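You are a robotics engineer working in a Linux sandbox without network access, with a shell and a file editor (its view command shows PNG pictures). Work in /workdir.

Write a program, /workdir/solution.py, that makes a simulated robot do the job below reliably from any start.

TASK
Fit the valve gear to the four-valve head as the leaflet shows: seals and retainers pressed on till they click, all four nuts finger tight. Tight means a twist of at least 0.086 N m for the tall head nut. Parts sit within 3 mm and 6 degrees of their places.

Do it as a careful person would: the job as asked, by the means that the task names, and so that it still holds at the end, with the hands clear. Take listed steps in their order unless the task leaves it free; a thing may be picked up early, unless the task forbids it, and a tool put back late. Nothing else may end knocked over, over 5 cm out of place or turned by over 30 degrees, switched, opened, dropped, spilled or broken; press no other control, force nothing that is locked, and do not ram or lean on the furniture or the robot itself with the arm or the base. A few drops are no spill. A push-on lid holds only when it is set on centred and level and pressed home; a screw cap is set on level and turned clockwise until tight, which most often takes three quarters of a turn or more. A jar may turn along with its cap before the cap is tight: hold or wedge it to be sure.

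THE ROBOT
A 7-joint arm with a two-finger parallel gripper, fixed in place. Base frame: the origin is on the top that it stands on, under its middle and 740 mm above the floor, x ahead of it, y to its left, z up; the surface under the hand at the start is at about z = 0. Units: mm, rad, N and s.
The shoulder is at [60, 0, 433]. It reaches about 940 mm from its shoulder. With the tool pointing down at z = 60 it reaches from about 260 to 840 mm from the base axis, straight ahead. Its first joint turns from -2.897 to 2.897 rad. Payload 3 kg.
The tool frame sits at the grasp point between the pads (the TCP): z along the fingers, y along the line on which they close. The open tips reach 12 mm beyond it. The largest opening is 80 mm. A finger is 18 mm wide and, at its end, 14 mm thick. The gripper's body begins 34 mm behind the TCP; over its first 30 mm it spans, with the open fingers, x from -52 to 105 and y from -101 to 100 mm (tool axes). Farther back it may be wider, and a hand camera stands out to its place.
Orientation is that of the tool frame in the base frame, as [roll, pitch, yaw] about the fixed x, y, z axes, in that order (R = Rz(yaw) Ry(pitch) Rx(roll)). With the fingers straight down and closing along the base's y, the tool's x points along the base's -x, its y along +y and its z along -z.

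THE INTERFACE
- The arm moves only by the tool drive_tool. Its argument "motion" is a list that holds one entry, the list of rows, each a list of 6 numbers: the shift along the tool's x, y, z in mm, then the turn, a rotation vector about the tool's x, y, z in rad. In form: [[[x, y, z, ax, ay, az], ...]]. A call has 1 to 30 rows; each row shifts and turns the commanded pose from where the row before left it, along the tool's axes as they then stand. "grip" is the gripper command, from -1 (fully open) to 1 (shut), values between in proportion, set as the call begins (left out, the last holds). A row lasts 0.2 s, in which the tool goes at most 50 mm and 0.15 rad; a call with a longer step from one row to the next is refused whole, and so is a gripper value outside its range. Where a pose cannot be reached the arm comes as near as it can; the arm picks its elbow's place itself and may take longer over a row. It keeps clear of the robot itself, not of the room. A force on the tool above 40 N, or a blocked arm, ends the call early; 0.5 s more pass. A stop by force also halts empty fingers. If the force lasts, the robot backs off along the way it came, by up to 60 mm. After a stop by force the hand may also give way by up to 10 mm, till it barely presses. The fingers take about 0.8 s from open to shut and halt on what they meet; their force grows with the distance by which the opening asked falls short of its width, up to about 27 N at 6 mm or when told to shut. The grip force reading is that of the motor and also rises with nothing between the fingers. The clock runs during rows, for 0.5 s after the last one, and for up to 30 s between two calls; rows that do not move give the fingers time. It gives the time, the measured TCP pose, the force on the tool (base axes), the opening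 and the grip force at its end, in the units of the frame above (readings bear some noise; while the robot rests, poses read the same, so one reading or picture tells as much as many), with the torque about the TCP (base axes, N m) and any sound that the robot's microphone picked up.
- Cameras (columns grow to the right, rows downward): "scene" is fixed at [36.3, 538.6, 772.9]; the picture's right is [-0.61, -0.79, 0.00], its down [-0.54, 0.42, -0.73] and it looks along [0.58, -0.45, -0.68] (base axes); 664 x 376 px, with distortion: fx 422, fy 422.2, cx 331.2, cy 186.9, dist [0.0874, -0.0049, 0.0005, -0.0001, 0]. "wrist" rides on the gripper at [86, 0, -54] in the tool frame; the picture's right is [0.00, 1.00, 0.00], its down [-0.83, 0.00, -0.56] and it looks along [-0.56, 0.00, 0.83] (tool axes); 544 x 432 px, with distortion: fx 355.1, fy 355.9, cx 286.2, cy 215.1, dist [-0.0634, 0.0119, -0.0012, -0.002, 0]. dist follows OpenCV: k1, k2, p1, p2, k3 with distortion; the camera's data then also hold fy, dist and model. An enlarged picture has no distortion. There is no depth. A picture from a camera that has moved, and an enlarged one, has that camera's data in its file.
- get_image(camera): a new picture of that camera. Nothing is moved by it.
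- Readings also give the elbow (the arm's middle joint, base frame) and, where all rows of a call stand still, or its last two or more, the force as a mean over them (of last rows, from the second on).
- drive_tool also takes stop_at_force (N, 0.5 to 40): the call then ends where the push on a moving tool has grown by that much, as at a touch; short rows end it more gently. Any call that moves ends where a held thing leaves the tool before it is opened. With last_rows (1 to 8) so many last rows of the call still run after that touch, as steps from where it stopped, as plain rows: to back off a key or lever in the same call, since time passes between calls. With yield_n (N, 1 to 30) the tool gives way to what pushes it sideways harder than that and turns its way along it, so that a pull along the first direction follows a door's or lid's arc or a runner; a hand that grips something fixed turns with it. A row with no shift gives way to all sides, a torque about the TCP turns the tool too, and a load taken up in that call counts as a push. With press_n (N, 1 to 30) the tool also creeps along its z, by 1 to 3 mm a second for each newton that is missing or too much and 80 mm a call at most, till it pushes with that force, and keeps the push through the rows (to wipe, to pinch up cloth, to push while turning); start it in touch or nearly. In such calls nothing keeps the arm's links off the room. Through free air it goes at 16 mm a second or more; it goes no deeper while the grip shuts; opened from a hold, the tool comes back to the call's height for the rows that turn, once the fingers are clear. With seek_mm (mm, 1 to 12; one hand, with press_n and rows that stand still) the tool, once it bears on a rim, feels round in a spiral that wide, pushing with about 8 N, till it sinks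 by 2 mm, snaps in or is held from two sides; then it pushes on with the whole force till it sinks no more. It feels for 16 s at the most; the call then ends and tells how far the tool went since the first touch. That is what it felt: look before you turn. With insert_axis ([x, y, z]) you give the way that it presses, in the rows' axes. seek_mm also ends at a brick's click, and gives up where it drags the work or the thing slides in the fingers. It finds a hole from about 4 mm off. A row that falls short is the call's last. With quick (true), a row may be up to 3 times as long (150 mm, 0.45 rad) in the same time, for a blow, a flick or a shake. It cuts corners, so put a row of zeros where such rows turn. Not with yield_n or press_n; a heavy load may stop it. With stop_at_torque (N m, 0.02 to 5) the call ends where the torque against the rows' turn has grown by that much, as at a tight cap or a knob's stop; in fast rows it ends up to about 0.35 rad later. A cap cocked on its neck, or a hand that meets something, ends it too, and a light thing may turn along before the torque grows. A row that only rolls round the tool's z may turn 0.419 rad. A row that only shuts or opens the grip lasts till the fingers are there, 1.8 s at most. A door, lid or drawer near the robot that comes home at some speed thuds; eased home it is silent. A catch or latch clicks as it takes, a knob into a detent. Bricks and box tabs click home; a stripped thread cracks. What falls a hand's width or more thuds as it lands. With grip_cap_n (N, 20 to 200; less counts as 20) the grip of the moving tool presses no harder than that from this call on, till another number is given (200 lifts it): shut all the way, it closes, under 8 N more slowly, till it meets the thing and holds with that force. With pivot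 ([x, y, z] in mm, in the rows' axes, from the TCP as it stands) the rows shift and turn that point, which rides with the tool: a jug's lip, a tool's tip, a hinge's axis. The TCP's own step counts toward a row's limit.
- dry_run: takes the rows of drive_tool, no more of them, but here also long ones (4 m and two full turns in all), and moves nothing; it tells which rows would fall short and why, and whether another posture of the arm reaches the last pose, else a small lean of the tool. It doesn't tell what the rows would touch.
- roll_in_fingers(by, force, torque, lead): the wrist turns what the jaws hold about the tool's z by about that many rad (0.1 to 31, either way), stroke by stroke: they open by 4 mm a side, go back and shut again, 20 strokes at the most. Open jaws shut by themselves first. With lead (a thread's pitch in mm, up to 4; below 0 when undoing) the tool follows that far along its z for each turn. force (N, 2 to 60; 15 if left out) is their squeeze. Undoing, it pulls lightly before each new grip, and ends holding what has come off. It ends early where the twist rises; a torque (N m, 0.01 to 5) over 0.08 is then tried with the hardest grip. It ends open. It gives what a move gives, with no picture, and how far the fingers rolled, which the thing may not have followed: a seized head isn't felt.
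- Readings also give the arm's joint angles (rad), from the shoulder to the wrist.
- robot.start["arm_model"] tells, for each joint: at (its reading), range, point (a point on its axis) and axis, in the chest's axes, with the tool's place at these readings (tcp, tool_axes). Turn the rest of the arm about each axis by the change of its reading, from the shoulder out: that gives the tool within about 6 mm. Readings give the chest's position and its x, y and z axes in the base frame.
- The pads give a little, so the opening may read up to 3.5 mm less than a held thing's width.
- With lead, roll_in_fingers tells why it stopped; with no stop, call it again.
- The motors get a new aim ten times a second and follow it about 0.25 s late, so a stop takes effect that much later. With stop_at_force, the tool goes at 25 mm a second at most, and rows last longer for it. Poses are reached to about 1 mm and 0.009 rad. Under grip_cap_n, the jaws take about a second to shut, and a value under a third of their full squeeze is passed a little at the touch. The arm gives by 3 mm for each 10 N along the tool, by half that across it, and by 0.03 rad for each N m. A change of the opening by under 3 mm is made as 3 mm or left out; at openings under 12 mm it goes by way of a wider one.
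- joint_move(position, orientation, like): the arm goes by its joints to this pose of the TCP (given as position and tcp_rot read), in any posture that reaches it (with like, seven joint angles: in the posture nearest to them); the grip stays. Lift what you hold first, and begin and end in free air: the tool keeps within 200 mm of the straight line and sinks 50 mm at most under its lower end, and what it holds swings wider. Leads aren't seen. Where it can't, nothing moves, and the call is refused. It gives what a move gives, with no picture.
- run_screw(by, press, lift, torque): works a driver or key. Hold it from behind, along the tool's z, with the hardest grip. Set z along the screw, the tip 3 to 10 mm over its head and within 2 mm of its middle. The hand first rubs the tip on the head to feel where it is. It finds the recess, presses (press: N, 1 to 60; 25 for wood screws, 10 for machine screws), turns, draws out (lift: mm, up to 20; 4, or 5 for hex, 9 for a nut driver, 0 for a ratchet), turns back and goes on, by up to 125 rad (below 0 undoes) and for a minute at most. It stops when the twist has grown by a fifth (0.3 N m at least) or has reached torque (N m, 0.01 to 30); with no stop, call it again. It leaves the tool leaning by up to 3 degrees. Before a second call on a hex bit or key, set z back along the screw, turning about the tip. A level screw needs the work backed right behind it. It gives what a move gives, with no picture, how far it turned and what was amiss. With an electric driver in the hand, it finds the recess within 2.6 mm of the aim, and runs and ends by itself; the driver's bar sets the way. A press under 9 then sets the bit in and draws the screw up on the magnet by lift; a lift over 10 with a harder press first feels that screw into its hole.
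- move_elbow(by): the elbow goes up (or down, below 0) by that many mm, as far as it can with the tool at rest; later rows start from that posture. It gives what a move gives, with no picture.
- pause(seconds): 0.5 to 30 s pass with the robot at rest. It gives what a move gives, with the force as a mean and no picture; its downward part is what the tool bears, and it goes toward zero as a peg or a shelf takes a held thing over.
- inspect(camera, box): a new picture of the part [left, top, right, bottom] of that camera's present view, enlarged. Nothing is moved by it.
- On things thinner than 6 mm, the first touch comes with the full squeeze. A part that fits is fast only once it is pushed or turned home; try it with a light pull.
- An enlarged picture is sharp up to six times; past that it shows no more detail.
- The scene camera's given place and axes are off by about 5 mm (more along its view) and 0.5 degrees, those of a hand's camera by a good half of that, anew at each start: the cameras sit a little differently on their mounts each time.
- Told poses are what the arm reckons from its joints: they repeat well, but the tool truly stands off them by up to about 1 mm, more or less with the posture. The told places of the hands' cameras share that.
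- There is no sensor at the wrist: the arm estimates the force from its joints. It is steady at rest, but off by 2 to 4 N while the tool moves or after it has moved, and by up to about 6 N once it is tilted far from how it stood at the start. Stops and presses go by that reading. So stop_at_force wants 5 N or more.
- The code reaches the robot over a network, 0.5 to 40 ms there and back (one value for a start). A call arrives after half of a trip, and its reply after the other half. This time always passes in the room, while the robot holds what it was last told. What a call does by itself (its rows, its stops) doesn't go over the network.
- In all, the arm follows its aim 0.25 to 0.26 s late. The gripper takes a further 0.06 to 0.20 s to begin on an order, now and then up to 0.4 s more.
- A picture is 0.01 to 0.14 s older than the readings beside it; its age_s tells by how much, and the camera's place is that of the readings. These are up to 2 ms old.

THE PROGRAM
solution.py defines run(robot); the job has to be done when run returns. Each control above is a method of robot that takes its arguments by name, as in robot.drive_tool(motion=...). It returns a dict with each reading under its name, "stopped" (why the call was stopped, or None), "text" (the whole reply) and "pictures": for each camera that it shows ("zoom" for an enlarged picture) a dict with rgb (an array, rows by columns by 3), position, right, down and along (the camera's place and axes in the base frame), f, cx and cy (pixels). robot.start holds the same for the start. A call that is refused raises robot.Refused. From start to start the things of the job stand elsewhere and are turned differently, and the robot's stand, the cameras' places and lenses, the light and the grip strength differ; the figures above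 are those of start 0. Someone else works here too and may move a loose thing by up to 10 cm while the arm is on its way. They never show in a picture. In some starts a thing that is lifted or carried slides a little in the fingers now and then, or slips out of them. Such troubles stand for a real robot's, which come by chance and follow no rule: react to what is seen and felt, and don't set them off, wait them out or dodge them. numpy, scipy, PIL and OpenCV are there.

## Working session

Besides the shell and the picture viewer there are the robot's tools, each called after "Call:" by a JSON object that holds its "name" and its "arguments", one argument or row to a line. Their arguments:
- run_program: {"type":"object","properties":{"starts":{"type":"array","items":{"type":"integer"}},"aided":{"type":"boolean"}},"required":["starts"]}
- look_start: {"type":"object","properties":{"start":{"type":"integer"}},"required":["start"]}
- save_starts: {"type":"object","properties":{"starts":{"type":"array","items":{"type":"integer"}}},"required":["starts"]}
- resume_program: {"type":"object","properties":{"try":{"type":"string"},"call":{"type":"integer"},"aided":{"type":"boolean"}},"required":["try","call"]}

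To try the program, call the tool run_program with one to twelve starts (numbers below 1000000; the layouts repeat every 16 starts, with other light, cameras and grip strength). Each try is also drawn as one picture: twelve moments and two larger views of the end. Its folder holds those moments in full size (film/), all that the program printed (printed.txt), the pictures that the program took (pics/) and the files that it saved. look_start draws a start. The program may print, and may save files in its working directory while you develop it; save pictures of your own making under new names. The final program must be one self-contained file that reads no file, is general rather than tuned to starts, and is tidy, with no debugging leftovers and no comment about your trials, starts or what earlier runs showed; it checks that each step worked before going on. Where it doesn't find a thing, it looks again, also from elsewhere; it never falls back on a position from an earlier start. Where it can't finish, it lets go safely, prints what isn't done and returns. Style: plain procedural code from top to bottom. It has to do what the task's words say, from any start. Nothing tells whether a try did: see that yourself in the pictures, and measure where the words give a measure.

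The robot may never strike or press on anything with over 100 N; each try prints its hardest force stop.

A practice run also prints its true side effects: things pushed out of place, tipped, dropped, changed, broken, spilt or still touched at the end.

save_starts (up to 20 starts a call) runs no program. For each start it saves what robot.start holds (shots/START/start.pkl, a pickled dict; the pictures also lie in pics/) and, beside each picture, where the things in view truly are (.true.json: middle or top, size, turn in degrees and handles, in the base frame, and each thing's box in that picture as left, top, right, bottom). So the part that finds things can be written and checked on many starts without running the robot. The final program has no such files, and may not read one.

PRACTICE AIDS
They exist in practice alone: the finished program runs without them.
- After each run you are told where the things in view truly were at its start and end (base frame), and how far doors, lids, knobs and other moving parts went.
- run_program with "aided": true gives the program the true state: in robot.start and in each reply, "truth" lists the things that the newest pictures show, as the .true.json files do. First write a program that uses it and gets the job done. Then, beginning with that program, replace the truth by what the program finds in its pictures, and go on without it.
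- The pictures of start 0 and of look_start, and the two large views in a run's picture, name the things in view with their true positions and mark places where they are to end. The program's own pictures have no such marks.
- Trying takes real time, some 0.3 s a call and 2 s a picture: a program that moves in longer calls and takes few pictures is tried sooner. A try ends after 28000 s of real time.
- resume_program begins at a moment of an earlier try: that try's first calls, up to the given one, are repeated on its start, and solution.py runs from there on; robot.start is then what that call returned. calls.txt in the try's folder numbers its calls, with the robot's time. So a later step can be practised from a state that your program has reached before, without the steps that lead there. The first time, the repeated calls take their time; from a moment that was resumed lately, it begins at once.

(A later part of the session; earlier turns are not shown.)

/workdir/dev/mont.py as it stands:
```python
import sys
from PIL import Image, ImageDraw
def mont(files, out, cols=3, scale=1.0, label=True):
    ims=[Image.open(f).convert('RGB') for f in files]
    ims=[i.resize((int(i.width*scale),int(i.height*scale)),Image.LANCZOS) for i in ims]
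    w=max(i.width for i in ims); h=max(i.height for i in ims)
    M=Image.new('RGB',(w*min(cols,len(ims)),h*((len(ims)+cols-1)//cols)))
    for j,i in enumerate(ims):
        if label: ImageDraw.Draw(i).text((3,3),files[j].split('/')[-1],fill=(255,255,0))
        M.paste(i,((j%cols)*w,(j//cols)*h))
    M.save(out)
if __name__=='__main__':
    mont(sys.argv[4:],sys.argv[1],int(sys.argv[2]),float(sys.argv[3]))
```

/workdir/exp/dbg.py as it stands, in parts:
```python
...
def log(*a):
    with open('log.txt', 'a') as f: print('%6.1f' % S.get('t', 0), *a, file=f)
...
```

Call:
{"name": "run_program", "arguments": {
  "starts": [0,2,3,4,5,7,8,9,10,11,13,15]
}}

```text
start 0: the program ran to its end; ended at 1950 s after 1115 calls; force stops 1, the hardest at 40 N; side effects: none; picture: runs/031_start0/film.png
truly, at the start (base frame, mm): valve spring middle [702.0, 180.0, 17.0], turned -33.0 degrees; valve spring middle [625.0, -116.0, 29.0], turned -119.0 degrees; valve spring middle [875.0, -5.0, 29.0], turned 36.0 degrees; valve spring middle [555.0, 153.0, 29.0], turned -93.0 degrees; camshaft middle [404.0, 48.0, 32.0], turned 172.0 degrees; hollow dowel middle [240.0, 52.0, 20.0], turned -64.0 degrees; hollow dowel middle [471.0, 123.0, 20.0], turned 87.0 degrees; rocker carrier middle [275.0, -40.0, 32.0], turned 180.0 degrees; stem seal middle [436.0, 132.0, 18.0], turned -91.0 degrees; spring retainer middle [783.0, -74.0, 18.0], turned 55.0 degrees; stem seal middle [567.0, -108.0, 18.0], turned 160.0 degrees; spring retainer middle [737.0, -110.0, 18.0], turned 154.0 degrees; stem seal middle [877.0, -96.0, 18.0], turned -39.0 degrees; spring retainer middle [507.0, -115.0, 18.0], turned 158.0 degrees; stem seal middle [832.0, -115.0, 18.0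], turned -5.0 degrees; spring retainer middle [796.0, 48.0, 18.0], turned -61.0 degrees
truly, at the end (base frame, mm): valve spring middle [573.0, -5.0, 84.0], turned -19.0 degrees; valve spring middle [506.0, 25.0, 84.0], turned -102.0 degrees; valve spring middle [573.0, 25.0, 84.0], turned 55.0 degrees; valve spring middle [506.0, -5.0, 84.0], turned -51.0 degrees; camshaft middle [539.0, 13.0, 90.0], turned 180.0 degrees; rocker carrier middle [539.0, 9.0, 110.0], turned 180.0 degrees; spring retainer middle [572.0, 25.0, 104.0], turned 82.0 degrees; spring retainer middle [506.0, 25.0, 104.0], turned -176.0 degrees; spring retainer middle [506.0, -5.0, 104.0], turned -160.0 degrees; spring retainer middle [572.0, -5.0, 104.0], turned -26.0 degrees; tall head nut middle [516.0, -34.0, 121.0], turned 133.0 degrees; tall head nut middle [562.0, 54.0, 121.0], turned -166.0 degrees; tall head nut middle [516.0, 54.0, 121.0], turned -82.0 degrees; tall head nut middle [562.0, -34.0, 121.0], turned -83.0 degrees; four-valve head middle [539.0, 10.0, 67.0], turned 180.0 degrees; valve gear parts board middle [540.0, 20.0, 13.0], turned 180.0 degrees
The valve gear is fitted and all four nuts are tight.

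start 2: the program ran to its end; ended at 2298 s after 1239 calls; force stops 0; side effects: none; picture: runs/031_start2/film.png
truly, at the start (base frame, mm): valve spring middle [730.0, 159.0, 29.0], turned 120.0 degrees; valve spring middle [874.0, 117.0, 29.0], turned -115.0 degrees; valve spring middle [811.0, 372.0, 17.0], turned -117.0 degrees; valve spring middle [678.0, 240.0, 29.0], turned -96.0 degrees; camshaft middle [357.0, 140.0, 28.0], turned -1.0 degrees; hollow dowel middle [259.0, 218.0, 20.0], turned -63.0 degrees; hollow dowel middle [417.0, 342.0, 20.0], turned -123.0 degrees; rocker carrier middle [186.0, 333.0, 27.0], turned 26.0 degrees; stem seal middle [711.0, 378.0, 6.0], turned 45.0 degrees; spring retainer middle [726.0, 116.0, 18.0], turned -87.0 degrees; stem seal middle [668.0, 369.0, 6.0], turned -173.0 degrees; spring retainer middle [776.0, 61.0, 6.0], turned 121.0 degrees; stem seal middle [484.0, 374.0, 6.0], turned 53.0 degrees; spring retainer middle [724.0, 72.0, 10.0], turned 54.0 degrees; stem seal middle [608.0, 345.0, 18.0], turned 34.0 degrees; spring retainer middle [825.0, 169.0, 18.0], turned 27.0 degrees
truly, at the end (base frame, mm): valve spring middle [508.0, 196.0, 84.0], turned 11.0 degrees; valve spring middle [574.0, 196.0, 84.0], turned -122.0 degrees; valve spring middle [574.0, 225.0, 84.0], turned -40.0 degrees; camshaft middle [541.0, 214.0, 90.0], turned 180.0 degrees; rocker carrier middle [541.0, 210.0, 110.0], turned 0.0 degrees; spring retainer middle [508.0, 196.0, 104.0], turned -113.0 degrees; spring retainer middle [508.0, 226.0, 104.0], turned -69.0 degrees; spring retainer middle [574.0, 195.0, 104.0], turned 87.0 degrees; spring retainer middle [574.0, 225.0, 104.0], turned -22.0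 degrees; tall head nut middle [564.0, 254.0, 121.0], turned 73.0 degrees; tall head nut middle [564.0, 166.0, 121.0], turned 37.0 degrees; tall head nut middle [518.0, 167.0, 121.0], turned 73.0 degrees; tall head nut middle [518.0, 255.0, 121.0], turned 96.0 degrees; four-valve head middle [541.0, 210.0, 67.0], turned 180.0 degrees; valve gear parts board middle [540.0, 220.0, 13.0], turned 180.0 degrees; valve gear leaflet middle [640.0, -97.0, 133.0], turned -178.0 degrees
The valve gear is fitted and all four nuts are tight.

start 3: the program ran to its end; ended at 1100 s after 627 calls; force stops 0; side effects: none; picture: runs/031_start3/film.png
truly, at the start (base frame, mm): valve spring middle [598.0, 362.0, 29.0], turned -84.0 degrees; valve spring middle [557.0, 384.0, 29.0], turned 94.0 degrees; valve spring middle [687.0, 113.0, 17.0], turned 77.0 degrees; valve spring middle [477.0, 137.0, 29.0], turned 4.0 degrees; camshaft middle [290.0, 230.0, 35.0], turned 180.0 degrees; hollow dowel middle [354.0, 370.0, 20.0], turned 155.0 degrees; hollow dowel middle [170.0, 114.0, 8.0], turned 171.0 degrees; rocker carrier middle [175.0, 210.0, 32.0], turned 180.0 degrees; stem seal middle [604.0, 117.0, 6.0], turned 43.0 degrees; spring retainer middle [767.0, 327.0, 18.0], turned 139.0 degrees; stem seal middle [418.0, 385.0, 18.0], turned 105.0 degrees; spring retainer middle [421.0, 142.0, 18.0], turned 76.0 degrees; stem seal middle [736.0, 408.0, 18.0], turned 126.0 degrees; spring retainer middle [761.0, 168.0, 18.0], turned -10.0 degrees; stem seal middle [565.0, 323.0, 18.0], turned 166.0 degrees; spring retainer middle [564.0, 152.0, 18.0], turned 12.0 degrees
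truly, at the end (base frame, mm): valve spring middle [474.0, 275.0, 84.0], turned 146.0 degrees; valve spring middle [408.0, 275.0, 84.0], turned -147.0 degrees; valve spring middle [474.0, 245.0, 84.0], turned -110.0 degrees; valve spring middle [408.0, 245.0, 84.0], turned 122.0 degrees; camshaft middle [441.0, 264.0, 90.0], turned -180.0 degrees; hollow dowel middle [170.0, 114.0, 8.0], turned 171.0 degrees; rocker carrier middle [197.0, 298.0, 32.0], turned -165.0 degrees; spring retainer middle [474.0, 245.0, 104.0], turned -68.0 degrees; spring retainer middle [408.0, 245.0, 104.0], turned 67.0 degrees; spring retainer middle [474.0, 275.0, 104.0], turned 156.0 degrees; spring retainer middle [408.0, 275.0, 104.0], turned 178.0 degrees; tall head nut middle [481.0, 407.0, 19.0], turned 128.0 degrees; tall head nut middle [226.0, 385.0, 19.0], turned -170.0 degrees; tall head nut middle [316.0, 335.0, 19.0], turned 55.0 degrees; tall head nut middle [443.0, 429.0, 7.0], turned 100.0 degrees; four-valve head middle [441.0, 260.0, 67.0], turned -180.0 degrees
Stopped because a dowel could not be fitted. Not fitted: 1 x dowel, 1 x carrier, 4 x nut

start 4: the program ran to its end; ended at 3971 s after 2094 calls; force stops 1, the hardest at 40 N; side effects: vg nut0 on the floor; picture: runs/031_start4/film.png
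truly, at the start (base frame, mm): valve spring middle [274.0, -571.0, 29.0], turned 0.0 degrees; valve spring middle [133.0, -749.0, 29.0], turned -51.0 degrees; valve spring middle [395.0, -412.0, 29.0], turned -37.0 degrees; valve spring middle [402.0, -642.0, 29.0], turned -114.0 degrees; camshaft middle [79.0, -293.0, 16.0], turned 2.0 degrees; hollow dowel middle [139.0, -407.0, 20.0], turned -107.0 degrees; hollow dowel middle [348.0, -108.0, 20.0], turned -152.0 degrees; rocker carrier middle [210.0, -175.0, 32.0], turned 90.0 degrees; stem seal middle [222.0, -734.0, 18.0], turned 89.0 degrees; spring retainer middle [433.0, -572.0, 6.0], turned -81.0 degrees; stem seal middle [110.0, -586.0, 6.0], turned -81.0 degrees; spring retainer middle [388.0, -522.0, 18.0], turned -165.0 degrees; stem seal middle [402.0, -748.0, 18.0], turned -136.0 degrees; spring retainer middle [168.0, -668.0, 18.0], turned -19.0 degrees; stem seal middle [365.0, -656.0, 18.0], turned -86.0 degrees; spring retainer middle [150.0, -559.0, 18.0], turned -75.0 degrees
truly, at the end (base frame, mm): 
Stopped because a nut could not be found. Not fitted: 1 x nut

start 5: the program ran to its end; ended at 2177 s after 1271 calls; force stops 0; side effects: none; picture: runs/031_start5/film.png
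truly, at the start (base frame, mm): valve spring middle [665.0, 387.0, 12.0], turned -1.0 degrees; valve spring middle [755.0, 277.0, 29.0], turned -96.0 degrees; valve spring middle [767.0, 47.0, 12.0], turned -180.0 degrees; valve spring middle [650.0, 186.0, 29.0], turned 97.0 degrees; camshaft middle [121.0, 342.0, 22.0], turned 89.0 degrees; hollow dowel middle [371.0, 154.0, 20.0], turned -102.0 degrees; hollow dowel middle [363.0, 70.0, 8.0], turned -30.0 degrees; rocker carrier middle [254.0, 154.0, 32.0], turned 6.0 degrees; stem seal middle [672.0, 70.0, 6.0], turned 55.0 degrees; spring retainer middle [804.0, 316.0, 18.0], turned 116.0 degrees; stem seal middle [809.0, 225.0, 18.0], turned 131.0 degrees; spring retainer middle [820.0, 62.0, 6.0], turned 177.0 degrees; stem seal middle [694.0, 131.0, 18.0], turned -105.0 degrees; spring retainer middle [515.0, 317.0, 18.0], turned -164.0 degrees; stem seal middle [854.0, 235.0, 6.0], turned 52.0 degrees; spring retainer middle [771.0, 134.0, 18.0], turned -67.0 degrees
truly, at the end (base frame, mm): valve spring middle [457.0, 225.0, 84.0], turned 32.0 degrees; valve spring middle [523.0, 195.0, 84.0], turned 63.0 degrees; valve spring middle [523.0, 225.0, 84.0], turned 123.0 degrees; valve spring middle [457.0, 195.0, 84.0], turned 118.0 degrees; camshaft middle [490.0, 214.0, 90.0], turned -180.0 degrees; rocker carrier middle [490.0, 210.0, 110.0], turned 0.0 degrees; spring retainer middle [457.0, 225.0, 104.0], turned 110.0 degrees; spring retainer middle [523.0, 225.0, 104.0], turned 155.0 degrees; spring retainer middle [457.0, 195.0, 104.0], turned -157.0 degrees; spring retainer middle [523.0, 195.0, 104.0], turned 99.0 degrees; tall head nut middle [467.0, 254.0, 121.0], turned 37.0 degrees;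 tall head nut middle [467.0, 166.0, 121.0], turned 13.0 degrees; tall head nut middle [513.0, 254.0, 121.0], turned -106.0 degrees; tall head nut middle [513.0, 166.0, 121.0], turned 97.0 degrees; four-valve head middle [490.0, 210.0, 67.0], turned -180.0 degrees; valve gear parts board middle [490.0, 220.0, 13.0], turned -180.0 degrees
The valve gear is fitted and all four nuts are tight.

start 7: the program ran to its end; ended at 2340 s after 1298 calls; force stops 0; side effects: none; picture: runs/031_start7/film.png
truly, at the start (base frame, mm): valve spring middle [374.0, -333.0, 17.0], turned -71.0 degrees; valve spring middle [222.0, -717.0, 29.0], turned -83.0 degrees; valve spring middle [54.0, -518.0, 11.0], turned 91.0 degrees; valve spring middle [179.0, -713.0, 29.0], turned -54.0 degrees; camshaft middle [367.0, -121.0, 22.0], turned -24.0 degrees; hollow dowel middle [64.0, -370.0, 6.0], turned -90.0 degrees; hollow dowel middle [379.0, -206.0, 8.0], turned 99.0 degrees; rocker carrier middle [160.0, -175.0, 32.0], turned 90.0 degrees; stem seal middle [203.0, -780.0, 18.0], turned -13.0 degrees; spring retainer middle [325.0, -567.0, 18.0], turned 126.0 degrees; stem seal middle [232.0, -675.0, 18.0], turned 140.0 degrees; spring retainer middle [379.0, -764.0, 6.0], turned -154.0 degrees; stem seal middle [349.0, -371.0, 18.0], turned -89.0 degrees; spring retainer middle [190.0, -595.0, 18.0], turned 116.0 degrees; stem seal middle [233.0, -771.0, 18.0], turned 10.0 degrees; spring retainer middle [377.0, -589.0, 6.0], turned 132.0 degrees
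truly, at the end (base frame, mm): valve spring middle [224.0, -474.0, 84.0], turned -112.0 degrees; valve spring middle [195.0, -407.0, 84.0], turned 168.0 degrees; valve spring middle [194.0, -473.0, 84.0], turned -76.0 degrees; camshaft middle [214.0, -440.0, 90.0], turned 90.0 degrees; rocker carrier middle [210.0, -440.0, 110.0], turned 90.0 degrees; spring retainer middle [225.0, -407.0, 104.0], turned 69.0 degrees; spring retainer middle [224.0, -473.0, 104.0], turned -111.0 degrees; stem seal middle [195.0, -407.0, 83.0], turned -158.0 degrees; spring retainer middle [195.0, -407.0, 104.0], turned 69.0 degrees; spring retainer middle [194.0, -473.0, 104.0], turned -22.0 degrees; tall head nut middle [165.0, -417.0, 121.0], turned -138.0 degrees; tall head nut middle [165.0, -463.0, 121.0], turned 126.0 degrees; tall head nut middle [253.0, -463.0, 121.0], turned 103.0 degrees; tall head nut middle [253.0, -417.0, 121.0], turned 7.0 degrees; four-valve head middle [209.0, -440.0, 67.0], turned 90.0 degrees; valve gear parts board middle [220.0, -440.0, 13.0], turned 90.0 degrees
The valve gear is fitted and all four nuts are tight.

start 8: the program ran to its end; ended at 2226 s after 1227 calls; force stops 2, the hardest at 40 N; side effects: none; picture: runs/031_start8/film.png
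truly, at the start (base frame, mm): valve spring middle [556.0, 438.0, 11.0], turned -2.0 degrees; valve spring middle [647.0, 245.0, 29.0], turned 139.0 degrees; valve spring middle [612.0, 116.0, 17.0], turned -91.0 degrees; valve spring middle [612.0, 314.0, 29.0], turned 0.0 degrees; camshaft middle [340.0, 230.0, 35.0], turned 180.0 degrees; hollow dowel middle [381.0, 381.0, 20.0], turned 69.0 degrees; hollow dowel middle [544.0, 368.0, 20.0], turned -164.0 degrees; rocker carrier middle [225.0, 210.0, 32.0], turned -180.0 degrees; stem seal middle [428.0, 405.0, 18.0], turned -155.0 degrees; spring retainer middle [353.0, 418.0, 11.0], turned 4.0 degrees; stem seal middle [736.0, 265.0, 18.0], turned -36.0 degrees; spring retainer middle [781.0, 424.0, 6.0], turned -40.0 degrees; stem seal middle [815.0, 199.0, 18.0], turned -69.0 degrees; spring retainer middle [815.0, 329.0, 18.0], turned -95.0 degrees; stem seal middle [702.0, 391.0, 18.0], turned -153.0 degrees; spring retainer middle [686.0, 303.0, 18.0], turned 29.0 degrees
truly, at the end (base frame, mm): valve spring middle [524.0, 245.0, 84.0], turned 127.0 degrees; valve spring middle [458.0, 245.0, 84.0], turned -163.0 degrees; valve spring middle [524.0, 275.0, 84.0], turned -63.0 degrees; valve spring middle [458.0, 275.0, 84.0], turned -1.0 degrees; camshaft middle [491.0, 264.0, 90.0], turned 180.0 degrees; rocker carrier middle [491.0, 260.0, 110.0], turned -180.0 degrees; stem seal middle [458.0, 245.0, 83.0], turned 161.0 degrees; spring retainer middle [524.0, 245.0, 104.0], turned -9.0 degrees; spring retainer middle [524.0, 275.0, 104.0], turned -88.0 degrees; spring retainer middle [458.0, 275.0, 104.0], turned 57.0 degrees; spring retainer middle [458.0, 245.0, 104.0], turned 90.0 degrees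; tall head nut middle [468.0, 304.0, 121.0], turned 36.0 degrees; tall head nut middle [514.0, 304.0, 121.0], turned -167.0 degrees; tall head nut middle [468.0, 216.0, 121.0], turned -108.0 degrees; tall head nut middle [514.0, 216.0, 121.0], turned -23.0 degrees; four-valve head middle [491.0, 260.0, 67.0], turned 180.0 degrees
The valve gear is fitted and all four nuts are tight.

start 9: the program ran to its end; ended at 2127 s after 1190 calls; force stops 0; side effects: none; picture: runs/031_start9/film.png
truly, at the start (base frame, mm): valve spring middle [535.0, -368.0, 17.0], turned 159.0 degrees; valve spring middle [591.0, -69.0, 29.0], turned 173.0 degrees; valve spring middle [793.0, -165.0, 11.0], turned -45.0 degrees; valve spring middle [754.0, -351.0, 29.0], turned 137.0 degrees; camshaft middle [296.0, 179.0, 22.0], turned 33.0 degrees; hollow dowel middle [385.0, -197.0, 20.0], turned 125.0 degrees; hollow dowel middle [510.0, 91.0, 6.0], turned -45.0 degrees; rocker carrier middle [260.0, -40.0, 32.0], turned 12.0 degrees; stem seal middle [471.0, 102.0, 18.0], turned -21.0 degrees; spring retainer middle [344.0, -181.0, 6.0], turned 132.0 degrees; stem seal middle [823.0, -280.0, 18.0], turned -78.0 degrees; spring retainer middle [583.0, -237.0, 18.0], turned -118.0 degrees; stem seal middle [797.0, -302.0, 18.0], turned 129.0 degrees; spring retainer middle [675.0, -107.0, 18.0], turned 173.0 degrees; stem seal middle [599.0, -21.0, 18.0], turned 47.0 degrees; spring retainer middle [620.0, -470.0, 6.0], turned -73.0 degrees
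truly, at the end (base frame, mm): valve spring middle [483.0, -93.0, 84.0], turned -35.0 degrees; valve spring middle [462.0, -114.0, 84.0], turned 39.0 degrees; valve spring middle [508.0, -161.0, 84.0], turned 110.0 degrees; valve spring middle [529.0, -140.0, 84.0], turned 30.0 degrees; camshaft middle [499.0, -123.0, 90.0], turned 135.0 degrees; rocker carrier middle [496.0, -127.0, 110.0], turned 135.0 degrees; spring retainer middle [461.0, -114.0, 104.0], turned -58.0 degrees; spring retainer middle [483.0, -93.0, 104.0], turned 9.0 degrees; spring retainer middle [508.0, -161.0, 104.0], turned -88.0 degrees; spring retainer middle [529.0, -140.0, 104.0], turned -10.0 degrees; tall head nut middle [510.0, -79.0, 121.0], turned -9.0 degrees; tall head nut middle [480.0, -174.0, 121.0], turned -10.0 degrees; tall head nut middle [543.0, -112.0, 121.0], turned 28.0 degrees; tall head nut middle [448.0, -142.0, 121.0], turned -93.0 degrees; four-valve head middle [495.0, -127.0, 67.0], turned 135.0 degrees; valve gear parts board middle [502.0, -120.0, 13.0], turned 135.0 degrees
The valve gear is fitted and all four nuts are tight.

start 10: the program ran to its end; ended at 2642 s after 1418 calls; force stops 1, the hardest at 40 N; side effects: none; picture: runs/031_start10/film.png
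truly, at the start (base frame, mm): valve spring middle [467.0, -88.0, 29.0], turned -67.0 degrees; valve spring middle [254.0, 40.0, 29.0], turned 4.0 degrees; valve spring middle [196.0, -13.0, 11.0], turned 135.0 degrees; valve spring middle [448.0, 55.0, 29.0], turned 176.0 degrees; camshaft middle [764.0, 194.0, 24.0], turned 147.0 degrees; hollow dowel middle [634.0, 244.0, 20.0], turned -164.0 degrees; hollow dowel middle [636.0, 448.0, 20.0], turned 70.0 degrees; rocker carrier middle [696.0, 400.0, 32.0], turned 45.0 degrees; stem seal middle [617.0, 67.0, 18.0], turned 135.0 degrees; spring retainer middle [268.0, 111.0, 6.0], turned 136.0 degrees; stem seal middle [327.0, 94.0, 18.0], turned -113.0 degrees; spring retainer middle [374.0, -176.0, 6.0], turned -145.0 degrees; stem seal middle [286.0, -34.0, 18.0], turned 153.0 degrees; spring retainer middle [583.0, -18.0, 6.0], turned 96.0 degrees; stem seal middle [388.0, -133.0, 18.0], turned -153.0 degrees; spring retainer middle [397.0, 197.0, 18.0], turned 122.0 degrees
truly, at the end (base frame, mm): valve spring middle [580.0, 190.0, 84.0], turned -16.0 degrees; valve spring middle [512.0, 165.0, 84.0], turned -32.0 degrees; valve spring middle [533.0, 144.0, 84.0], turned 157.0 degrees; valve spring middle [559.0, 211.0, 84.0], turned 123.0 degrees; camshaft middle [549.0, 174.0, 90.0], turned 45.0 degrees; hollow dowel middle [531.0, 225.0, 92.0], turned 62.0 degrees; hollow dowel middle [530.0, 224.0, 108.0], turned 75.0 degrees; rocker carrier middle [696.0, 400.0, 32.0], turned 45.0 degrees; spring retainer middle [512.0, 165.0, 104.0], turned 98.0 degrees; spring retainer middle [533.0, 143.0, 104.0], turned 136.0 degrees; spring retainer middle [580.0, 190.0, 104.0], turned 92.0 degrees; spring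 retainer middle [558.0, 211.0, 104.0], turned 64.0 degrees; tall head nut middle [791.0, 410.0, 19.0], turned -44.0 degrees; tall head nut middle [830.0, 227.0, 7.0], turned -9.0 degrees; tall head nut middle [600.0, 441.0, 7.0], turned 74.0 degrees; tall head nut middle [673.0, 144.0, 19.0], turned -93.0 degrees
Stopped because a dowel could not be fitted. Not fitted: 2 x dowel, 1 x carrier, 4 x nut

start 11: the program ran to its end; ended at 1357 s after 908 calls; force stops 0; side effects: none; picture: runs/031_start11/film.png
truly, at the start (base frame, mm): valve spring middle [552.0, -438.0, 29.0], turned -157.0 degrees; valve spring middle [381.0, -311.0, 29.0], turned 21.0 degrees; valve spring middle [532.0, -526.0, 11.0], turned -42.0 degrees; valve spring middle [594.0, -418.0, 29.0], turned -75.0 degrees; camshaft middle [272.0, -191.0, 34.0], turned -43.0 degrees; hollow dowel middle [442.0, -83.0, 20.0], turned -16.0 degrees; hollow dowel middle [526.0, -102.0, 20.0], turned -66.0 degrees; rocker carrier middle [312.0, -19.0, 32.0], turned -133.0 degrees; stem seal middle [402.0, -106.0, 18.0], turned 6.0 degrees; spring retainer middle [725.0, -436.0, 18.0], turned 46.0 degrees; stem seal middle [517.0, -51.0, 6.0], turned 119.0 degrees; stem seal middle [663.0, -239.0, 18.0], turned -119.0 degrees; spring retainer middle [817.0, -353.0, 6.0], turned -21.0 degrees; stem seal middle [711.0, -249.0, 6.0], turned 173.0 degrees; spring retainer middle [707.0, -341.0, 18.0], turned -175.0 degrees; tall head nut middle [340.0, -264.0, 19.0], turned 76.0 degrees
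truly, at the end (base frame, mm): valve spring middle [448.0, -200.0, 84.0], turned 0.0 degrees; valve spring middle [426.0, -221.0, 84.0], turned 47.0 degrees; valve spring middle [588.0, -367.0, 29.0], turned -53.0 degrees; valve spring middle [473.0, -268.0, 84.0], turned 33.0 degrees; camshaft middle [272.0, -191.0, 34.0], turned -43.0 degrees; hollow dowel middle [442.0, -83.0, 20.0], turned -16.0 degrees; hollow dowel middle [526.0, -102.0, 20.0], turned -66.0 degrees; rocker carrier middle [312.0, -19.0, 32.0], turned -133.0 degrees; spring retainer middle [725.0, -436.0, 18.0], turned 46.0 degrees; spring retainer middle [683.0, -527.0, 6.0], turned -20.0 degrees; spring retainer middle [817.0, -353.0, 6.0], turned -21.0 degrees; stem seal middle [494.0, -246.0, 83.0], turned 178.0 degrees; spring retainer middle [707.0, -341.0, 18.0], turned -175.0 degrees; tall head nut middle [340.0, -264.0, 19.0], turned 76.0 degrees; tall head nut middle [231.0, -133.0, 19.0], turned -131.0 degrees; tall head nut middle [586.0, -189.0, 19.0], turned -40.0 degrees
Stopped because a spring could not be found. Not fitted: 1 x spring, 4 x retainer, 1 x camshaft, 2 x dowel, 1 x carrier, 4 x nut

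start 13: the program ran to its end; ended at 2072 s after 1193 calls; force stops 0; side effects: none; picture: runs/031_start13/film.png
truly, at the start (base frame, mm): valve spring middle [427.0, 64.0, 17.0], turned -105.0 degrees; valve spring middle [759.0, 133.0, 29.0], turned 53.0 degrees; valve spring middle [489.0, 85.0, 29.0], turned -170.0 degrees; valve spring middle [533.0, 82.0, 29.0], turned 74.0 degrees; camshaft middle [460.0, 333.0, 28.0], turned 107.0 degrees; hollow dowel middle [273.0, 71.0, 8.0], turned -72.0 degrees; hollow dowel middle [380.0, 108.0, 20.0], turned -150.0 degrees; rocker carrier middle [122.0, 311.0, 28.0], turned 5.0 degrees; stem seal middle [711.0, 229.0, 18.0], turned 27.0 degrees; spring retainer middle [820.0, 282.0, 18.0], turned -102.0 degrees; stem seal middle [550.0, 310.0, 18.0], turned 170.0 degrees; spring retainer middle [573.0, 386.0, 6.0], turned -70.0 degrees; stem seal middle [612.0, 345.0, 18.0], turned 70.0 degrees; spring retainer middle [775.0, 377.0, 6.0], turned 43.0 degrees; stem seal middle [632.0, 87.0, 18.0], turned 105.0 degrees; spring retainer middle [810.0, 102.0, 18.0], turned -115.0 degrees
truly, at the end (base frame, mm): valve spring middle [459.0, 225.0, 84.0], turned 53.0 degrees; valve spring middle [524.0, 225.0, 84.0], turned -155.0 degrees; valve spring middle [525.0, 195.0, 84.0], turned -30.0 degrees; valve spring middle [459.0, 195.0, 84.0], turned 68.0 degrees; camshaft middle [492.0, 214.0, 90.0], turned 180.0 degrees; rocker carrier middle [492.0, 210.0, 110.0], turned 180.0 degrees; spring retainer middle [525.0, 225.0, 104.0], turned 23.0 degrees; spring retainer middle [458.0, 195.0, 104.0], turned 24.0 degrees; spring retainer middle [459.0, 225.0, 104.0], turned -115.0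 degrees; spring retainer middle [524.0, 195.0, 104.0], turned 157.0 degrees; tall head nut middle [515.0, 254.0, 121.0], turned -48.0 degrees; tall head nut middle [514.0, 166.0, 121.0], turned 35.0 degrees; tall head nut middle [469.0, 254.0, 121.0], turned 35.0 degrees; tall head nut middle [468.0, 166.0, 121.0], turned -50.0 degrees; four-valve head middle [491.0, 210.0, 67.0], turned 180.0 degrees; valve gear parts board middle [491.0, 220.0, 13.0], turned 180.0 degrees
The valve gear is fitted and all four nuts are tight.

start 15: the program ran to its end; ended at 2137 s after 1211 calls; force stops 1, the hardest at 40 N; side effects: none; picture: runs/031_start15/film.png
truly, at the start (base frame, mm): valve spring middle [430.0, 150.0, 29.0], turned 58.0 degrees; valve spring middle [588.0, 381.0, 29.0], turned -133.0 degrees; valve spring middle [498.0, 91.0, 11.0], turned 0.0 degrees; valve spring middle [549.0, 103.0, 11.0], turned -179.0 degrees; camshaft middle [325.0, 157.0, 28.0], turned 167.0 degrees; hollow dowel middle [298.0, 282.0, 20.0], turned 26.0 degrees; hollow dowel middle [144.0, 396.0, 20.0], turned -143.0 degrees; rocker carrier middle [225.0, 210.0, 32.0], turned -180.0 degrees; stem seal middle [838.0, 324.0, 18.0], turned -177.0 degrees; spring retainer middle [607.0, 144.0, 18.0], turned -92.0 degrees; stem seal middle [661.0, 318.0, 18.0], turned 48.0 degrees; spring retainer middle [760.0, 428.0, 6.0], turned 46.0 degrees; stem seal middle [860.0, 169.0, 6.0], turned -69.0 degrees; spring retainer middle [620.0, 299.0, 18.0], turned 128.0 degrees; stem seal middle [470.0, 398.0, 18.0], turned -126.0 degrees; spring retainer middle [664.0, 396.0, 18.0], turned 36.0 degrees
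truly, at the end (base frame, mm): valve spring middle [458.0, 245.0, 84.0], turned 127.0 degrees; valve spring middle [524.0, 275.0, 84.0], turned 113.0 degrees; valve spring middle [524.0, 245.0, 84.0], turned 24.0 degrees; camshaft middle [491.0, 264.0, 90.0], turned 180.0 degrees; rocker carrier middle [491.0, 260.0, 110.0], turned 180.0 degrees; spring retainer middle [458.0, 245.0, 104.0], turned 66.0 degrees; spring retainer middle [524.0, 275.0, 104.0], turned -128.0 degrees; spring retainer middle [458.0, 275.0, 104.0], turned 25.0 degrees; spring retainer middle [524.0, 245.0, 104.0], turned 69.0 degrees; tall head nut middle [468.0, 304.0, 121.0], turned 156.0 degrees; tall head nut middle [514.0, 216.0, 121.0], turned 80.0 degrees; tall head nut middle [514.0, 304.0, 121.0], turned -107.0 degrees; tall head nut middle [468.0, 216.0, 121.0], turned -47.0 degrees; four-valve head middle [491.0, 260.0, 67.0], turned 180.0 degrees; valve gear parts board middle [491.0, 270.0, 13.0], turned -180.0 degrees; valve gear leaflet middle [423.0, -55.0, 133.0], turned 173.0 degrees
The valve gear is fitted and all four nuts are tight.
```

```bash
cd /workdir && cat > lg.sh <<'EOF'
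#!/bin/bash
# lg.sh RUN from to : compact log between two sim times
awk -v a=${2:-0} -v b=${3:-99999} '$1>=a && $1<=b' /workdir/runs/$1/log.txt | sed -E 's/STOP stopped in row [0-9]+: the force on the tool changed[^{]*/touch /; s/STOP stopped in row [0-9]+: the force on the tool passed[^{]*/40N /; s/ +/ /g; s/the twist at the wrist rose to the torque asked for/TIGHT/' | cut -c1-${4:-170}
EOF
chmod +x lg.sh; for s in 0 2 3 4 5 7 8 9 10 11 13 15; do echo "== $s lifts $(grep -c ' gap .* of ' runs/031_start$s/log.txt)"; ./lg.sh 031_start$s | grep -E "SLIP|SEEK|FAILED|BLOCKED|ROOM|40N|missing|resync|swing|heard.*(thud|crack)" | cut -c1-130 | head -14; done
```

```text
== 0 lifts 33
 76.7 missing {}
1734.9 ! p [435.1 128.3 27.7] F [0.9 0.1 0.9] gap 14.2 40N 
== 2 lifts 34
 99.0 missing {'camshaft': np.int64(1), 'dowel': np.int64(1)}
1002.6 INSERT FAILED
1097.7 SEEK dowel [444.19 229.42 23.56] 1 0
1150.7 swing False [ 0.28 0.33 0.95 2.56 -0.66 0.86 -0.03] [ 1.32 0.17 -0.04 2.6 -0.3 0.74 -0.29]
== 3 lifts 21
 61.2 missing {'seal': np.int64(1)}
 886.4 BLOCKED
 886.4 MAKE ROOM
 922.0 BLOCKED
 922.0 MAKE ROOM
 930.0 BLOCKED
 930.0 MAKE ROOM
 937.7 BLOCKED
 937.7 MAKE ROOM
 945.0 BLOCKED
 945.0 MAKE ROOM
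 952.7 BLOCKED
 952.7 MAKE ROOM
 959.9 BLOCKED
== 4 lifts 34
 107.0 swing False [-0.95 0.66 -0.72 1.51 1.06 1.32 1.18] [-1.54 0.53 0.08 1.56 0.63 1.09 1.35]
 109.7 missing {'dowel': np.int64(1)}
 449.4 SEEK spring [ 401.68 -642.06 29. ] 1 1
 836.9 swing False [-1.49 0.24 0.89 2.59 -0.56 0.83 -0.12] [-0.53 0.14 -0.04 2.61 -0.3 0.75 -0.31]
 970.0 SEEK dowel [ 174.8 -411.79 28.15] 1 -2
 978.5 SEEK dowel [ 237.43 -182.13 18. ] 1 -1
 984.2 SEEK dowel [ 227.76 -149.75 18. ] 1 0
1069.3 ! p [ 295.3 -183.7 53.1] F [0.7 1.2 5.8] gap 17.7 40N 
1084.4 SEEK carrier [ 339.58 -214.55 10.94] 1 1
1174.5 SLIP since 8.8 at [ 182.71 -101.9 72.31]
1180.6 SEEK nut [ 361.93 -255.93 72.96] 1 1
1534.3 SLIP since 5.5 at [ 9.24 -73.22 133.37]
1537.3 SEEK nut [ 334.71 -429.66 134.02] 1 1
1537.3 ! p [ 334.4 -430.2 145.6] F [ 1.9 -0.4 -0.3] gap 0.0 {'heard': 'thud, thud'}
== 5 lifts 39
 66.8 missing {}
 463.7 SLIP since 4.6 at [-215.01 83.51 68.79]
 465.7 SEEK spring [705.05 126.83 69.44] 1 1
 508.8 SLIP since 2.5 at [-182.52 -17.02 67.49]
 509.9 SEEK spring [672.62 227.38 68.14] 1 1
 775.8 swing False [0.37 0.59 0.71 2.26 0.05 1.11 0.56] [1.05 0.45 0.05 2.24 0.41 1.18 0.27]
== 7 lifts 39
 110.6 missing {'nut': np.int64(1)}
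 693.6 SLIP since 4.8 at [-68.4 -45.26 122.04]
 696.0 SEEK retainer [ 255.63 -508.79 122.69] 1 1
 854.8 swing False [-1.56 0.62 0.82 2.34 -0.01 1.05 0.63] [-0.75 0.42 0.06 2.32 0.45 1.13 0.27]
1045.0 SEEK dowel [ 338.33 -492.24 18. ] 0 -1
1053.7 AIM FAILED
1062.2 SEEK dowel [ 204.44 -203.59 18. ] 0 0
1070.8 SEEK dowel [ 379.27 -206.02 8. ] 1 1
1527.6 SLIP since 5.0 at [ 181.56 -115.05 78. ]
1529.9 SEEK nut [ 325.48 -259.08 78.65] 2 1
== 8 lifts 37
 110.1 missing {'dowel': np.int64(1)}
 645.0 resync [ 7.07 5. -3.33 -0.26 0.61 0.39]
 645.0 TAKE FAILED
 645.9 resync [-7.51 -4.53 3.65 0.19 -0.43 -0.18]
 806.3 ! p [340.1 270.7 58. ] F [-1.3 1.8 0.1] gap 34.7 40N 
 930.2 AIM FAILED
1011.8 ! p [223.5 293.4 55.9] F [0.1 0.2 2.8] gap 25.1 40N 
1422.7 swing False [-0.7 0.8 0.81 2.22 0. 0.77 -2.21] [ 0.05 0.74 0.12 2.11 0.7 0.84 -2.74]
== 9 lifts 60
 82.7 missing {}
 801.2 swing False [-0.68 0.63 0.9 2.44 -0.11 1.01 0.65] [0.26 0.38 0.05 2.42 0.44 1.09 0.22]
== 10 lifts 40
 85.0 missing {}
 703.0 ! p [268. 111.2 15.2] F [ 0.6 1.4 -0.4] gap 30.2 40N 
 872.5 AIM FAILED
1286.9 SEEK camshaft [378.43 89.3 29.53] 1 1
1452.8 INSERT FAILED
1452.8 SEEK dowel [530.5 224.35 92.65] 1 0
1648.0 INSERT FAILED
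1648.0 SEEK dowel [530.89 224.7 92.65] 2 1
1704.7 SEEK dowel [587. 228.17 28.15] 1 0
1710.2 swing False [ 0.2 0.48 0.12 2.25 -2.1 -0.04 -1.27] [ 0.46 0.44 0.04 2.59 0.02 -0.29 -3.2 ]
1737.5 AIM FAILED
1768.8 swing False [ 1.31 0.69 -0.7 2.24 0.94 0.53 0.75] [ 0.51 0.55 -0. 2.3 -0. 0.29 1.39]
1771.6 AIM FAILED
1780.5 SEEK dowel [716.95 358.4 18. ] 1 1
== 11 lifts 16
 83.2 missing {'dowel': np.int64(1)}
 614.8 SLIP since 4.2 at [-173.88 0.58 67.49]
 616.8 SEEK spring [ 583.61 -356.99 68.14] 1 1
1204.0 SEEK spring None 1 1
1309.2 swing False [-0.92 -0.51 -0.71 2.84 -0.22 1.52 0.26] [-1.58 -0.4 -0. 2.85 -0.01 1.49 -0.01]
1343.2 swing False [-0.23 0.04 0.64 2.66 0.24 1.01 0.23] [0.39 0.04 0.03 2.65 0.27 1.02 0.21]
== 13 lifts 34
 79.7 missing {}
 212.9 TAKE FAILED
 270.6 SEEK seal [632.29 86.97 18.01] 1 1
== 15 lifts 37
 91.4 missing {}
 324.5 ! p [858.5 169.7 15.3] F [1.2 0.3 0.4] gap 20.8 40N 
 997.7 swing False [ 0.47 0.44 0.58 2.36 -0.41 1.25 0.09] [ 1.1 0.37 -0.02 2.38 -0.17 1.18 -0.11]
```

```bash
cd /workdir && ./lg.sh 031_start11 595 680; grep -c spot runs/031_start11/log.txt; ls runs/031_start11/d06[1-5]*.jpg
```

```text
 600.3 examine spring 46 0.98 [ 601.37 -395.85 29. ] [-0.78 -5.51 -2.74] 0
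 600.3 plan 0.0 width 23 tool z [ 0. 0. -1.] G [ 0. 0. 15.] direct
 607.4 hover 0.79 [-0.18 0.88 -0. ] 0
 611.7 miss [ 0.26 -0.04 -0.4 -0.03 -0.11 0.14]
 612.6 gap 21.7 of 23
 613.9 inhand 0.65 [-0.64 0.36 -0.64] [ 0.11 -5.07 -0.02]
 614.8 ! p [ 582.9 -356.4 82.9] F [ 1. -1. 1.2] gap 0.0 STOP stopped in row 9: the held thing left the tool; the commanded pose is now the measured one 
 614.8 SLIP since 4.2 at [-173.88 0.58 67.49]
 616.8 SEEK spring [ 583.61 -356.99 68.14] 1 1
 619.5 spot 0.98 [-0.1 -0.23] nut 20 0.59 [ 588.53 -368.63 20. ] 180
 619.5 spot 0.59 [-0.03 -0.16] dowel 6 0.36 [ 468.42 -344.08 28.15] 90
 619.5 spot 0.32 [0.07 0.07] dowel 10 0.0 [ 372.55 -129.52 18. ] 90
 619.5 spot 0.3 [0.06 0.05] dowel 5 0.0 [ 355.79 -112.81 18. ] 90
 619.5 spot 0.23 [-0.01 -0.02] dowel -11 0.0 [ 609.48 -557.31 6.55] 70
 636.6 spot 0.58 [-0.19 -0.26] dowel 10 0.33 [ 570.39 -237.66 28.15] 90
 636.6 spot 0.42 [-0.13 -0.15] nut -5 0.52 [ 474.55 -123.83 18.9 ] 72
 636.6 spot 0.41 [-0.23 -0.28] nut 22 0.0 [ 471.47 -274.69 73.15] 90
 636.6 spot 0.39 [ 0.24 -0.22] dowel 14 0.0 [ 493.63 -275.3 72.65] 90
 636.6 spot 0.3 [0.1 0.04] dowel 5 0.0 [ 545. -286.27 18. ] 90
 636.6 spot 0.29 [ 0.22 -0.09] dowel -17 0.0 [ 409.27 -155.98 18. ] 90
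 636.6 spot 0.27 [ 0.18 -0.22] dowel 12 0.39 [ 516.91 -291.71 28.15] 90
 636.6 spot 0.26 [-0.1 -0.27] nut 8 0.0 [ 537.4 -231.32 73.15] 90
 636.6 spot 0.26 [-0.15 -0.23] dowel 10 0.33 [ 584.36 -163.91 18. ] 90
 674.7 spot 0.55 [-0.15 -0.21] dowel 44 0.0 [ 526.96 -102.61 20. ] 0
186
runs/031_start11/d0613_099_in_spring_65.jpg
runs/031_start11/d0619_100_wide.jpg
runs/031_start11/d0619_101_nut_59.jpg
runs/031_start11/d0619_102_dowel_35.jpg
runs/031_start11/d0619_103_dowel_0.jpg
runs/031_start11/d0619_104_dowel_0.jpg
runs/031_start11/d0619_105_dowel_0.jpg
runs/031_start11/d0636_106_wide.jpg
runs/031_start11/d0636_107_dowel_33.jpg
runs/031_start11/d0636_108_nut_51.jpg
runs/031_start11/d0636_109_nut_0.jpg
runs/031_start11/d0636_110_dowel_0.jpg
runs/031_start11/d0636_111_dowel_0.jpg
runs/031_start11/d0636_112_dowel_0.jpg
runs/031_start11/d0636_113_dowel_38.jpg
runs/031_start11/d0636_114_nut_0.jpg
runs/031_start11/d0636_115_dowel_32.jpg
```

```bash
cd /workdir && R=runs/031_start11; python3 dev/mont.py /tmp/m.png 2 0.9 $R/d0613_099_in_spring_65.jpg $R/d0619_100_wide.jpg $R/d0619_101_nut_59.jpg $R/d0636_106_wide.jpg
```

```text
(no output)
```

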